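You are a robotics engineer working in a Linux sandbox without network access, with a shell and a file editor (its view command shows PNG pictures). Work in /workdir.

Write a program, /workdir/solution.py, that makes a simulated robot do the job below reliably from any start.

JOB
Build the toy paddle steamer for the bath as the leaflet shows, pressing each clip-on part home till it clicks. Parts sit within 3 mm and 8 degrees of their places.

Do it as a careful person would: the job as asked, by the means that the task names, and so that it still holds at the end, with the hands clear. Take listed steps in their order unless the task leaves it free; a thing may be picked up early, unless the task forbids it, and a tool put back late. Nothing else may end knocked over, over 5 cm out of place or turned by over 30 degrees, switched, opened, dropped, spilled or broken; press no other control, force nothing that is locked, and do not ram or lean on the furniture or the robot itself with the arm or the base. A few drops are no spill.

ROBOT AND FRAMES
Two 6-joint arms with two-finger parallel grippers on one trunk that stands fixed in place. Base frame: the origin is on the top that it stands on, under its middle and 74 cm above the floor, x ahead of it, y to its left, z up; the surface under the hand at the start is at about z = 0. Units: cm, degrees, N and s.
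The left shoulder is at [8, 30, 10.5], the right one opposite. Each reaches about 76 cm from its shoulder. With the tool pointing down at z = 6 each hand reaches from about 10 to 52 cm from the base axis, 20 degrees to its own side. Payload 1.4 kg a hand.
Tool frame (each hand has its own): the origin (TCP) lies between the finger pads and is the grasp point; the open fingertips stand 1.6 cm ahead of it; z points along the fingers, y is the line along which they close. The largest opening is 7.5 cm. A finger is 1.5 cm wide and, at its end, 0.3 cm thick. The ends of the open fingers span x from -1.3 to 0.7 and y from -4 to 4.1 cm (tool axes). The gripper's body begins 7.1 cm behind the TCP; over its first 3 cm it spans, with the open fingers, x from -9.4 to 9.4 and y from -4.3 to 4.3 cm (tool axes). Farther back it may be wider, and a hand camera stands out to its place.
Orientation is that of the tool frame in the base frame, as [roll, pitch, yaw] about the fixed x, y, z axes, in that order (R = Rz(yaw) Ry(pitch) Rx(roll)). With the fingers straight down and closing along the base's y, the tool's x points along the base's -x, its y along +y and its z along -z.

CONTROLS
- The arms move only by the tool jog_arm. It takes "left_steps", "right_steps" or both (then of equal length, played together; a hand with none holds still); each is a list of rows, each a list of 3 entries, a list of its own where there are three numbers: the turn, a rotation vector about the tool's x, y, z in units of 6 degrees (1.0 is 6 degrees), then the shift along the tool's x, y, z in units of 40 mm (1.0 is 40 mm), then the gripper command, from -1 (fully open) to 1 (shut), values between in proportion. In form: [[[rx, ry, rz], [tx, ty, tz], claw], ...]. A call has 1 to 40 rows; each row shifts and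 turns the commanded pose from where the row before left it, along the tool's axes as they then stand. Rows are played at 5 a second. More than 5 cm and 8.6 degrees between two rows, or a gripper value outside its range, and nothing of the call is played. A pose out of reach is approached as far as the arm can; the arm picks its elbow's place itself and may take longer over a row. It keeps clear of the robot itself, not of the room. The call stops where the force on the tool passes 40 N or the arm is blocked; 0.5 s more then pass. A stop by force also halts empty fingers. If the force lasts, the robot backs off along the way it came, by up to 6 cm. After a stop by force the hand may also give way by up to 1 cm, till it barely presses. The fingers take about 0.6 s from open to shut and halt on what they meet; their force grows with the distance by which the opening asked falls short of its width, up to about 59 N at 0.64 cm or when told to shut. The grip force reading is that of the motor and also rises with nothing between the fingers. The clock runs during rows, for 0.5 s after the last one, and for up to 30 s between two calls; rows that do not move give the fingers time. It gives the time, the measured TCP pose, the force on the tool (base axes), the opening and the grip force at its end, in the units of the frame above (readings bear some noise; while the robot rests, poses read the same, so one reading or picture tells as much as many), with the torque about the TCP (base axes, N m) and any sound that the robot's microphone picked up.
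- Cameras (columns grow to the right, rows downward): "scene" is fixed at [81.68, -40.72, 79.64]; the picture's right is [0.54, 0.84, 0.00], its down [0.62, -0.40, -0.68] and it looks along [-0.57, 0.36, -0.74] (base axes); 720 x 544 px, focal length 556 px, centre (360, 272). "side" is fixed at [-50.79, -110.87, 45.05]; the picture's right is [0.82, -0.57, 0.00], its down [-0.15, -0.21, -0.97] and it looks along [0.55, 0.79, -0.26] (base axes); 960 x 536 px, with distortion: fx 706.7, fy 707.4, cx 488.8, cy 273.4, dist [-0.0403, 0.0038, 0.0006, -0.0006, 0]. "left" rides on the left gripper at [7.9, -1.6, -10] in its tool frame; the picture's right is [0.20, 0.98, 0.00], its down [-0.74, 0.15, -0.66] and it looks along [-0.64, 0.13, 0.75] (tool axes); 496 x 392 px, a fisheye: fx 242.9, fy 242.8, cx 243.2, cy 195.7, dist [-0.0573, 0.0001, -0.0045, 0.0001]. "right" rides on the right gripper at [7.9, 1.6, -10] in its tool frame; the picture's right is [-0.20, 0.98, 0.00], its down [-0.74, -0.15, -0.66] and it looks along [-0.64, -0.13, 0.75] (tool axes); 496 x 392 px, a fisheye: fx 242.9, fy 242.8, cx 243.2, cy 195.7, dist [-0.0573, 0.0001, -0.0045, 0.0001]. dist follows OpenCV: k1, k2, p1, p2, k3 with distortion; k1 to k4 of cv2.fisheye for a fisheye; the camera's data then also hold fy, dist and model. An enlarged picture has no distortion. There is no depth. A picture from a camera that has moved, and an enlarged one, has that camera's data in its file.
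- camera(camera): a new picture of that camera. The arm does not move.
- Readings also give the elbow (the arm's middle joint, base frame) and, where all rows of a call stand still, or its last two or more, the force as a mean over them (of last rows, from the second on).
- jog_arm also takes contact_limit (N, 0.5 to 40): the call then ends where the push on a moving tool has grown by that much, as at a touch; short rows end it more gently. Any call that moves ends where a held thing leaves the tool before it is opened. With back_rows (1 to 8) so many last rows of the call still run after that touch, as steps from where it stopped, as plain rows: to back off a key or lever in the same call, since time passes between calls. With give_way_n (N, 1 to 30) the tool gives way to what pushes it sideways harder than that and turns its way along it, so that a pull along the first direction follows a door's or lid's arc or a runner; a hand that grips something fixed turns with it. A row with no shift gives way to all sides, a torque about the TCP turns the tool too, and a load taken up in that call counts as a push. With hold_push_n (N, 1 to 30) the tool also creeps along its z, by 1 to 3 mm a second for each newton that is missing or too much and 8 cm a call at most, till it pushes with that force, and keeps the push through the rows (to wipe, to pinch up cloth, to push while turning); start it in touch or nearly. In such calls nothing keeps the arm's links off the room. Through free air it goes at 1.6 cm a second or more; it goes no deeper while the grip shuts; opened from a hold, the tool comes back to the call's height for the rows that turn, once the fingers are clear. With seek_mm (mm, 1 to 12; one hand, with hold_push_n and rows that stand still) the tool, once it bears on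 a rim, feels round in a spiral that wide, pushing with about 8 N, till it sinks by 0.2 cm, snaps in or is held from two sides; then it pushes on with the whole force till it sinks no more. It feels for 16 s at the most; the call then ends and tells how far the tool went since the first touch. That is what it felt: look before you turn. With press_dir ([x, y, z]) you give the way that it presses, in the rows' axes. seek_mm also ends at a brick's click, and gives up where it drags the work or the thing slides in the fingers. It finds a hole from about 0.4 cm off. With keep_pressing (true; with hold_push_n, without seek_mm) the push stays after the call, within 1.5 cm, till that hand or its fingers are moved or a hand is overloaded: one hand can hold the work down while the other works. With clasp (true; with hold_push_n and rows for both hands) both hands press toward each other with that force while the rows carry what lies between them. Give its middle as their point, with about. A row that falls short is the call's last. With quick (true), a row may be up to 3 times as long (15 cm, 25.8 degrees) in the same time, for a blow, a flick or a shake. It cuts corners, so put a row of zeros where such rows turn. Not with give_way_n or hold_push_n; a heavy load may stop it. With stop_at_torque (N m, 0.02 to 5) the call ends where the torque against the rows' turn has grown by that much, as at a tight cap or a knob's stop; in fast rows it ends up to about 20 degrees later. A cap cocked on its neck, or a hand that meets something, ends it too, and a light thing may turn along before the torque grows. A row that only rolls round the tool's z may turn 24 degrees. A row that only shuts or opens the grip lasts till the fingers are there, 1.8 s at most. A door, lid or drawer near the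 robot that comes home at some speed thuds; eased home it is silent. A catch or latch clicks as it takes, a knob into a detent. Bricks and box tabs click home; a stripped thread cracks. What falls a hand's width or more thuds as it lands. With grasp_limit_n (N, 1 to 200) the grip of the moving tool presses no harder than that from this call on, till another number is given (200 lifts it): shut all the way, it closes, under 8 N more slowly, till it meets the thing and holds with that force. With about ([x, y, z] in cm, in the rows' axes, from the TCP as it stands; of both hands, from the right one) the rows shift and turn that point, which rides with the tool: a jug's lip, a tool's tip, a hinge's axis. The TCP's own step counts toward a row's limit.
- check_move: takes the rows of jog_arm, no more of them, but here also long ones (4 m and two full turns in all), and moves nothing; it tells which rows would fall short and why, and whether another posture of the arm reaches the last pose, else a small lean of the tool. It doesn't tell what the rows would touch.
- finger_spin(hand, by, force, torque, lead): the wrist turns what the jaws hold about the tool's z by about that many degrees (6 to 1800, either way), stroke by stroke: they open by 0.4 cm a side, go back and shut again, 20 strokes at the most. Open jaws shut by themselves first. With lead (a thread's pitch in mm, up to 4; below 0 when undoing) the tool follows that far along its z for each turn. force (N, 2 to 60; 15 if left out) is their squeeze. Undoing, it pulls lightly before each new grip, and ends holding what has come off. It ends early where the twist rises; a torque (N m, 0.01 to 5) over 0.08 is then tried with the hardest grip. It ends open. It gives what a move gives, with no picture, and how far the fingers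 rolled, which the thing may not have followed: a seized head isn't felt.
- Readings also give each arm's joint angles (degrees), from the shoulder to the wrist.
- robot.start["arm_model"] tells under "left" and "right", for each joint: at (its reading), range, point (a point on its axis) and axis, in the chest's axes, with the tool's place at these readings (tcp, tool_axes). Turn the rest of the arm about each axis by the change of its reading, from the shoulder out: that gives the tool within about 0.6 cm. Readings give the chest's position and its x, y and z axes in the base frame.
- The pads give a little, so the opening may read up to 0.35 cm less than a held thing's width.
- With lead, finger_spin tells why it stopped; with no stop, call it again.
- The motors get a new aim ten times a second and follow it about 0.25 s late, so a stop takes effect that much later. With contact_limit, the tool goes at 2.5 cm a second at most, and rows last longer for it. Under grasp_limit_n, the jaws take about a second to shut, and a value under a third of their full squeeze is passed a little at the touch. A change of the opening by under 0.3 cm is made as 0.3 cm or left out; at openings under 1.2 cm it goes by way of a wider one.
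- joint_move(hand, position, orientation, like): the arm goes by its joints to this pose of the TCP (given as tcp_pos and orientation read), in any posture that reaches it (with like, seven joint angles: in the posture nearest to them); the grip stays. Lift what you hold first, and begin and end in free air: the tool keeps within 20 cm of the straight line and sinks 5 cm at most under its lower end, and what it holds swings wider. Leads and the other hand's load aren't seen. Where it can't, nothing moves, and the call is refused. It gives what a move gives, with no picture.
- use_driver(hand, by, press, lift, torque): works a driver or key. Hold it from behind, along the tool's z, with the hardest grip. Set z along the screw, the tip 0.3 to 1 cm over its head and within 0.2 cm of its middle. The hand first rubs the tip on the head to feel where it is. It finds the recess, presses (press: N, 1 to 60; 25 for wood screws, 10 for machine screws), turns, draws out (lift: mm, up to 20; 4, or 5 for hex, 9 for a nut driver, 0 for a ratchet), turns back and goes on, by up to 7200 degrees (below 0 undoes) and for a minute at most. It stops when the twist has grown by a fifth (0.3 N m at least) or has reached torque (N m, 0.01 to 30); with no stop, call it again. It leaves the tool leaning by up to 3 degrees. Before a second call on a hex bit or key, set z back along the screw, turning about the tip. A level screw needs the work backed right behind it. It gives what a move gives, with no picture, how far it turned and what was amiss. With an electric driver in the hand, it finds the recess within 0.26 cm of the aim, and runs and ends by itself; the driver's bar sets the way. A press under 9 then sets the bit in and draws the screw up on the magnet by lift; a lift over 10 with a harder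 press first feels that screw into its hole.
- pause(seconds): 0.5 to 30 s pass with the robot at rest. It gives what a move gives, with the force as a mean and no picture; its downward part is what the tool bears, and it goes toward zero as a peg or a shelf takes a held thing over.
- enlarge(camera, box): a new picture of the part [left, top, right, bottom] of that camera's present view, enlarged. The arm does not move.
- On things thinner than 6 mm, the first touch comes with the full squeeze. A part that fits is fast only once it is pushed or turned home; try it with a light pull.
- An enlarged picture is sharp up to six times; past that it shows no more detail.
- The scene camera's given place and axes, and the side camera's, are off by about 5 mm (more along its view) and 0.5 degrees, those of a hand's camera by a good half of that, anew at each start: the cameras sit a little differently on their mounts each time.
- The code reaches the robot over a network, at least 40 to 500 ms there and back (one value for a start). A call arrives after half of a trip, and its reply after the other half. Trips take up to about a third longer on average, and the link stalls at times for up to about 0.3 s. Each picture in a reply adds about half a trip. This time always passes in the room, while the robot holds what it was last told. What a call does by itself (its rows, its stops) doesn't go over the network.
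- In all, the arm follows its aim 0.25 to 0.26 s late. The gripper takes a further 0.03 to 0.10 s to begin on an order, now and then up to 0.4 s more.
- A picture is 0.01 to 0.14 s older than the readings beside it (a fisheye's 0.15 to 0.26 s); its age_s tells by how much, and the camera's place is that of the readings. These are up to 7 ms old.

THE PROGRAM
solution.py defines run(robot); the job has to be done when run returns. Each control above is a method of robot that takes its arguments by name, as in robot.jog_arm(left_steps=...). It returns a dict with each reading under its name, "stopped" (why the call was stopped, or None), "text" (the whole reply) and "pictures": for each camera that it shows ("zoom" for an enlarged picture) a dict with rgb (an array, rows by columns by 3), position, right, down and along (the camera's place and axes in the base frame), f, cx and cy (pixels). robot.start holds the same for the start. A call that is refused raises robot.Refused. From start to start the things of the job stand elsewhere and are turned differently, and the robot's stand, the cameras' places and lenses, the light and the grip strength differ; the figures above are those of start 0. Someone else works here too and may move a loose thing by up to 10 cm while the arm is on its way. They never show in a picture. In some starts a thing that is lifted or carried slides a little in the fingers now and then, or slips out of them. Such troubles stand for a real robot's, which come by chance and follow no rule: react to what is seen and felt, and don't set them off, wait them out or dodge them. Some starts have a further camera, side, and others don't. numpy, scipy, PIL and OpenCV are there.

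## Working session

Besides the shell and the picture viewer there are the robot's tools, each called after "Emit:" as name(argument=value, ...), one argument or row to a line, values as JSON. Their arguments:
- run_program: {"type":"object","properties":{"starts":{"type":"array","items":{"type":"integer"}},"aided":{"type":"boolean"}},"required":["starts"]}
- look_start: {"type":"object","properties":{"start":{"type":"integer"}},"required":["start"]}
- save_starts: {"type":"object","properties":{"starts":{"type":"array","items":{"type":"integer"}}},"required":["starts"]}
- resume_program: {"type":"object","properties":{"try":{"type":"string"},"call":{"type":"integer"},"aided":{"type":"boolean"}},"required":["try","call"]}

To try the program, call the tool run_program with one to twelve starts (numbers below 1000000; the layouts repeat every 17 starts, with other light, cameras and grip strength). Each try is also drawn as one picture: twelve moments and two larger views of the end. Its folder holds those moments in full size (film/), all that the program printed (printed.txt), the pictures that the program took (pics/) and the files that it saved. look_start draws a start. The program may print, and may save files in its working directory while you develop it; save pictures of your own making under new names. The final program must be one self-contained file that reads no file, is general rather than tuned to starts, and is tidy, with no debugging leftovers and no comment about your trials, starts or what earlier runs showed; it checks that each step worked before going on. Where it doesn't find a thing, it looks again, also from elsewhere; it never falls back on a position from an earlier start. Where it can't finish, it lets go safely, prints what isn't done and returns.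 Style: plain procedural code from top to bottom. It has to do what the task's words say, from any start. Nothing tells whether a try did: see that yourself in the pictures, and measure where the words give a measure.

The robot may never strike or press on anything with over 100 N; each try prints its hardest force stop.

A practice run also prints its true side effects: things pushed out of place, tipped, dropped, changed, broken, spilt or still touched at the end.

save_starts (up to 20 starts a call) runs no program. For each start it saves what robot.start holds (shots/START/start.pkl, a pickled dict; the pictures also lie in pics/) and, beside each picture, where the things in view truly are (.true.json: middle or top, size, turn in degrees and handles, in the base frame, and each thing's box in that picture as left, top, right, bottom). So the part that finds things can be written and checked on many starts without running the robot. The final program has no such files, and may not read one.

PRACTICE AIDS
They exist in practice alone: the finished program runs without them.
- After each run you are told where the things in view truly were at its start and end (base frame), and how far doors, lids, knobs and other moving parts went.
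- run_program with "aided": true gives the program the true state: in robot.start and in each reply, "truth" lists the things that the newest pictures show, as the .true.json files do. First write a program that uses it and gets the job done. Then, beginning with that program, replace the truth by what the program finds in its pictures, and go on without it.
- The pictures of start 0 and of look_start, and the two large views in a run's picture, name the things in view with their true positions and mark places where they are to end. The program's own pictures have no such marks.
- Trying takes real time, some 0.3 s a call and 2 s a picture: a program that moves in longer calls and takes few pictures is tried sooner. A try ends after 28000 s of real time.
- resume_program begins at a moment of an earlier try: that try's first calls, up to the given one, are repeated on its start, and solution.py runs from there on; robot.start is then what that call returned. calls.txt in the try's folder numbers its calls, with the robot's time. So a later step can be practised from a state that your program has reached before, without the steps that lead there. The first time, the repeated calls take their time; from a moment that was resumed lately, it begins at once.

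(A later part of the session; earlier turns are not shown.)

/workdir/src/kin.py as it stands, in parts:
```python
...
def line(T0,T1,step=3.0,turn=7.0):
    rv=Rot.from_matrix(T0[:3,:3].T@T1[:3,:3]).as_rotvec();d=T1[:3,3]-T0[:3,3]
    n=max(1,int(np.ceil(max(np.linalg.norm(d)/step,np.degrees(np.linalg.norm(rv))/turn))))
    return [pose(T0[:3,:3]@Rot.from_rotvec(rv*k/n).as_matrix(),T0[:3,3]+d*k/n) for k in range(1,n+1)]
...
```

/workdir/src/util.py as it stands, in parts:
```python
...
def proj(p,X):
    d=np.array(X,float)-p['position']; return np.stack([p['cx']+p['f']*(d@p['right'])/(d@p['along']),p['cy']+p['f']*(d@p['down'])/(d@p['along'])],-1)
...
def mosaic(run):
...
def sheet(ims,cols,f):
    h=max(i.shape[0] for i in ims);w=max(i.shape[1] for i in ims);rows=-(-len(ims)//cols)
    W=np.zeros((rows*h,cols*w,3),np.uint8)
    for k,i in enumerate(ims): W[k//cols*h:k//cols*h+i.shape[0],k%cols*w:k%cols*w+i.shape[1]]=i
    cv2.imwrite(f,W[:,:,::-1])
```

View /workdir/v/a.jpg

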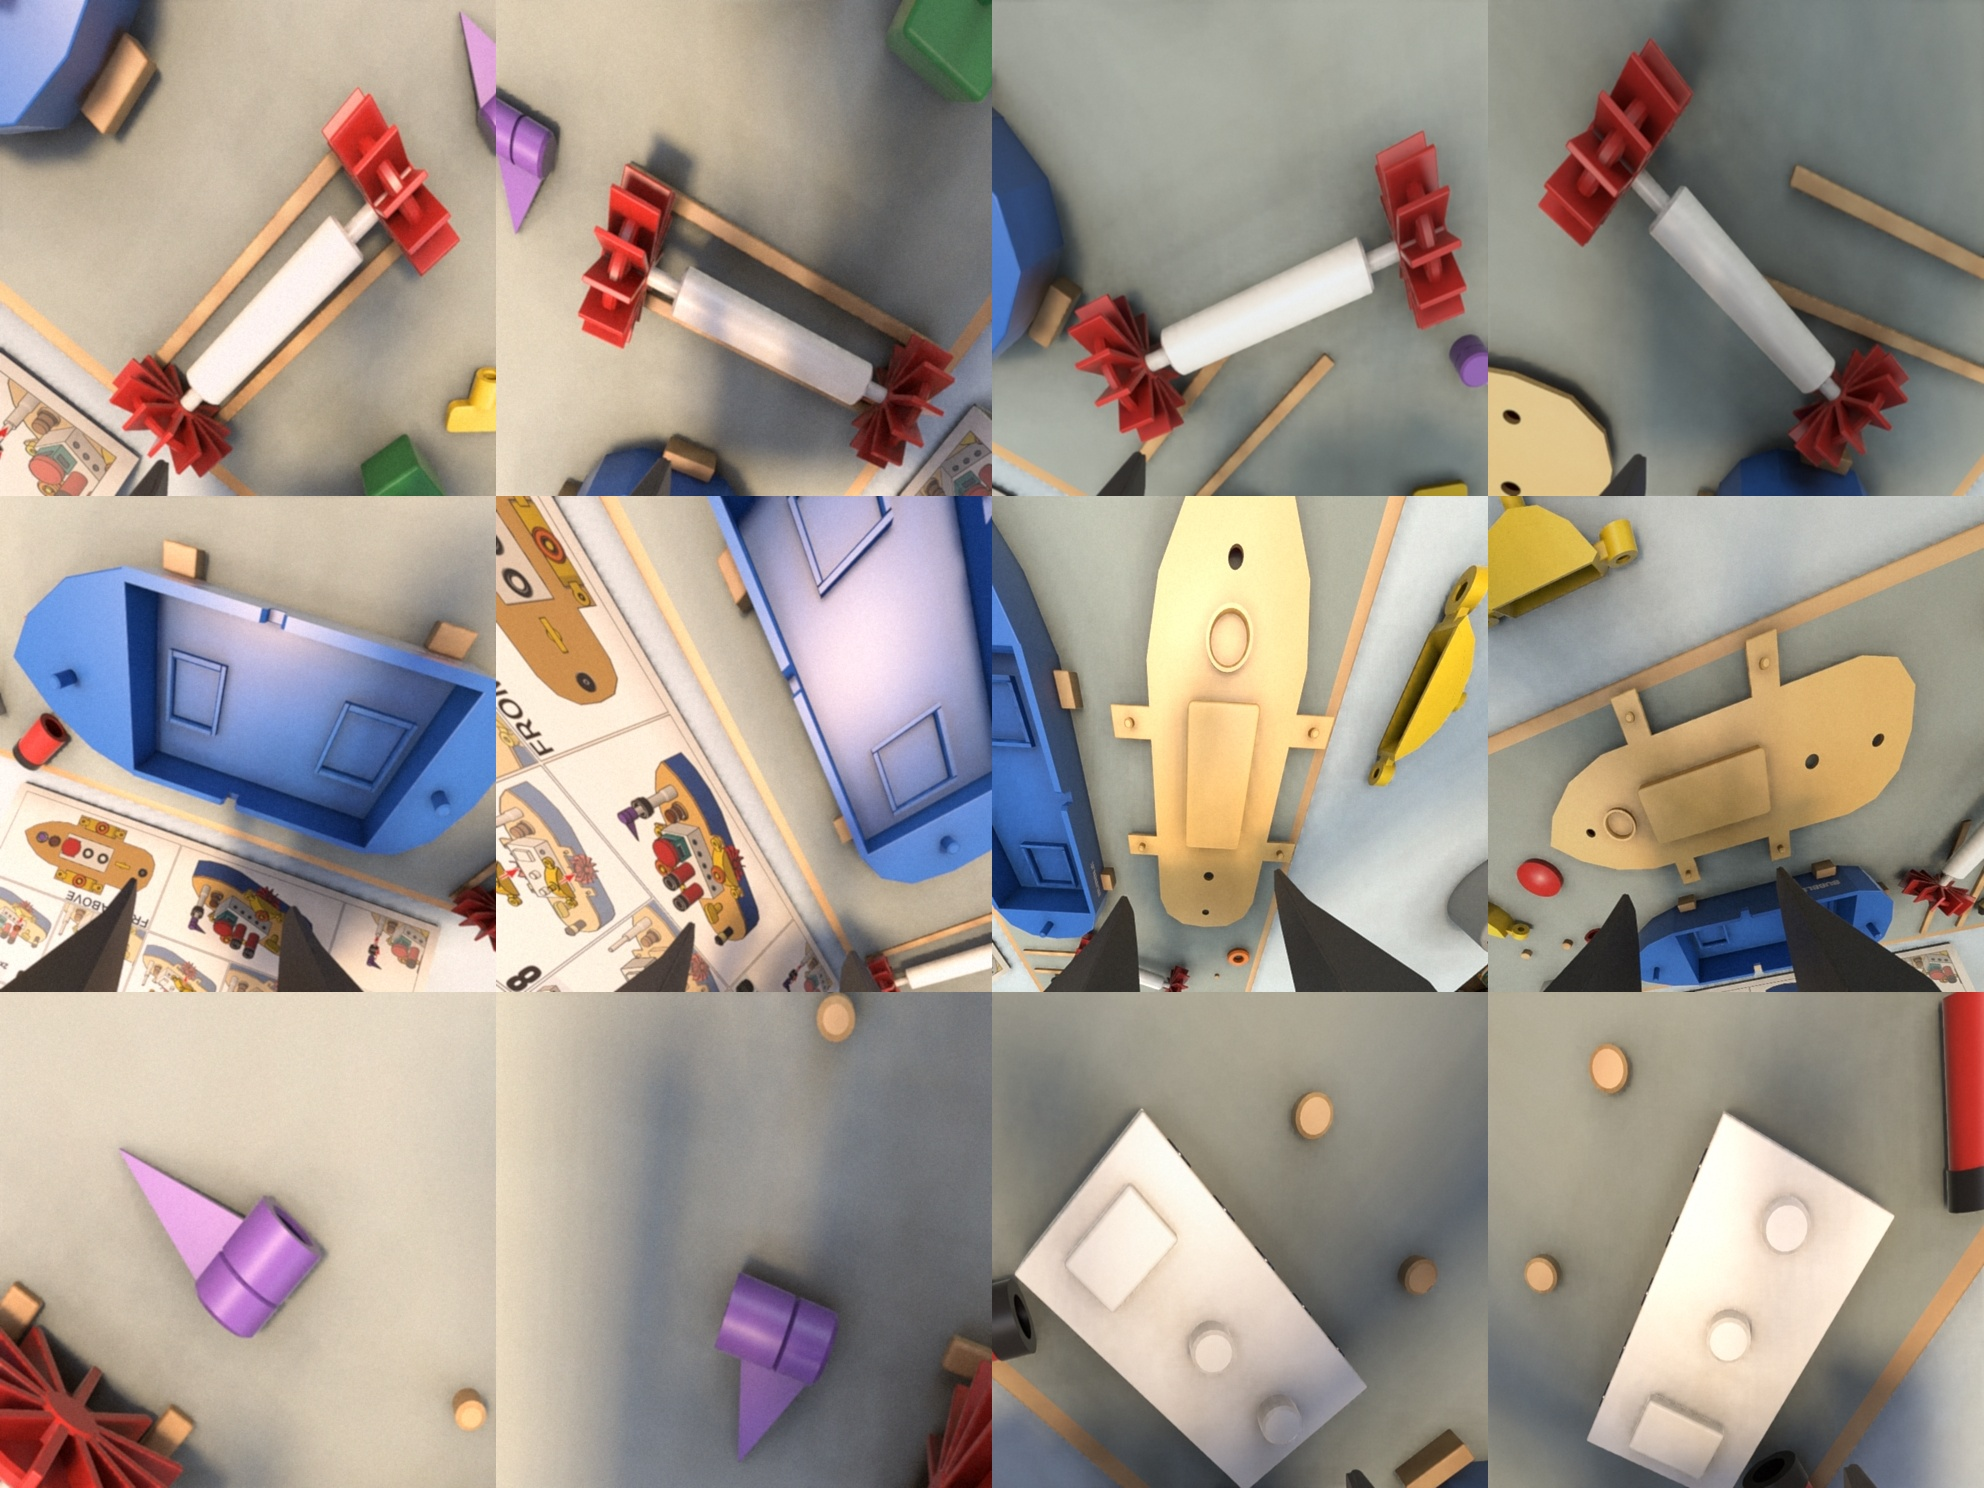

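View /workdir/v/b.jpg

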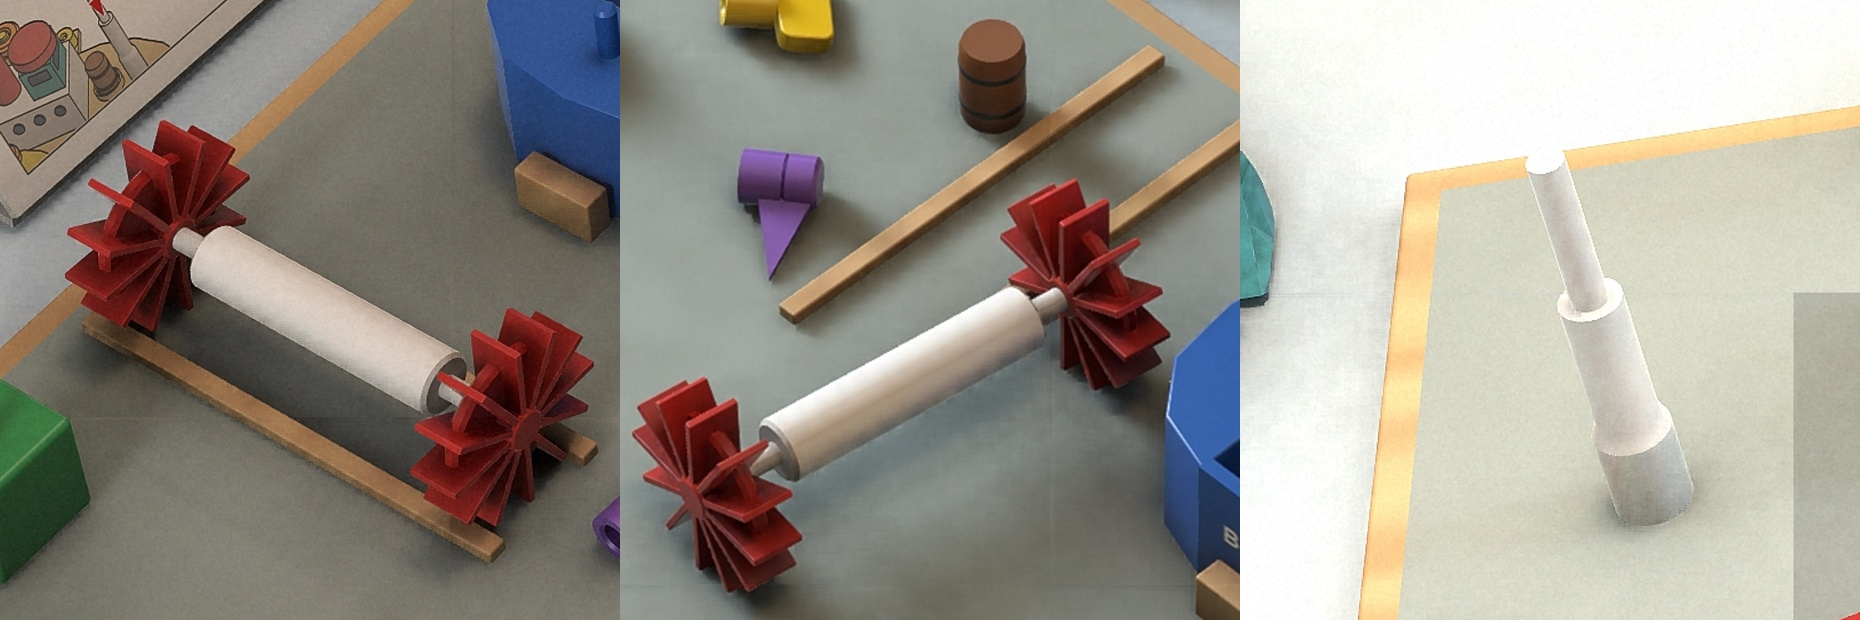

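```bash
cd /workdir; cat >> src/util.py <<'E'
def ortho(P,O,U,V,ur,vr,k,grid=1,lab=2):
    u=np.arange(ur[0],ur[1],1/k);v=np.arange(vr[1],vr[0],-1/k);X=np.array(O)+u[None,:,None]*np.array(U)+v[:,None,None]*np.array(V)
    m=proj(P,X).astype(np.float32)-.5;im=cv2.remap(P['rgb'],m[...,0],m[...,1],cv2.INTER_CUBIC);g=im.copy()
    for a in np.arange(np.ceil(ur[0]/grid)*grid,ur[1],grid):
        x=int(round((a-ur[0])*k));cv2.line(g,(x,0),(x,9999),(0,0,0) if a%lab else (255,0,0),1)
        if a%lab==0: cv2.putText(im,f'{a:g}',(x+2,12),0,.45,(255,0,0),1);cv2.putText(g,f'{a:g}',(x+2,12),0,.45,(255,0,0),1)
    for a in np.arange(np.ceil(vr[0]/grid)*grid,vr[1],grid):
        y=int(round((vr[1]-a)*k));cv2.line(g,(0,y),(9999,y),(0,0,0) if a%lab else (255,0,0),1)
        if a%lab==0: cv2.putText(im,f'{a:g}',(2,y-2),0,.45,(255,0,0),1);cv2.putText(g,f'{a:g}',(2,y-2),0,.45,(255,0,0),1)
    return cv2.addWeighted(im,.65,g,.35,0)
E
python3 - <<'E'
import sys,pickle;sys.path.insert(0,'src')
from util import *
P=mosaic('runs/005_start2');Q=mosaic('runs/005_start7')
sheet([ortho(P,(28.6,-17.5,2.0),(0,-1,0),(1,0,0),(-14,14),(-7.2,7.2),65),ortho(P,(43.4,-17.5,5.0),(0,-1,0),(1,0,0),(-14,14),(-6,7.5),65)],1,'v/a.jpg')
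sheet([ortho(P,(0,-17.5,.9),(0,-1,0),(1,0,0),(-45,42),(18,54),22,1,5)],1,'v/b.jpg')
E
```

```text
(no output)
```

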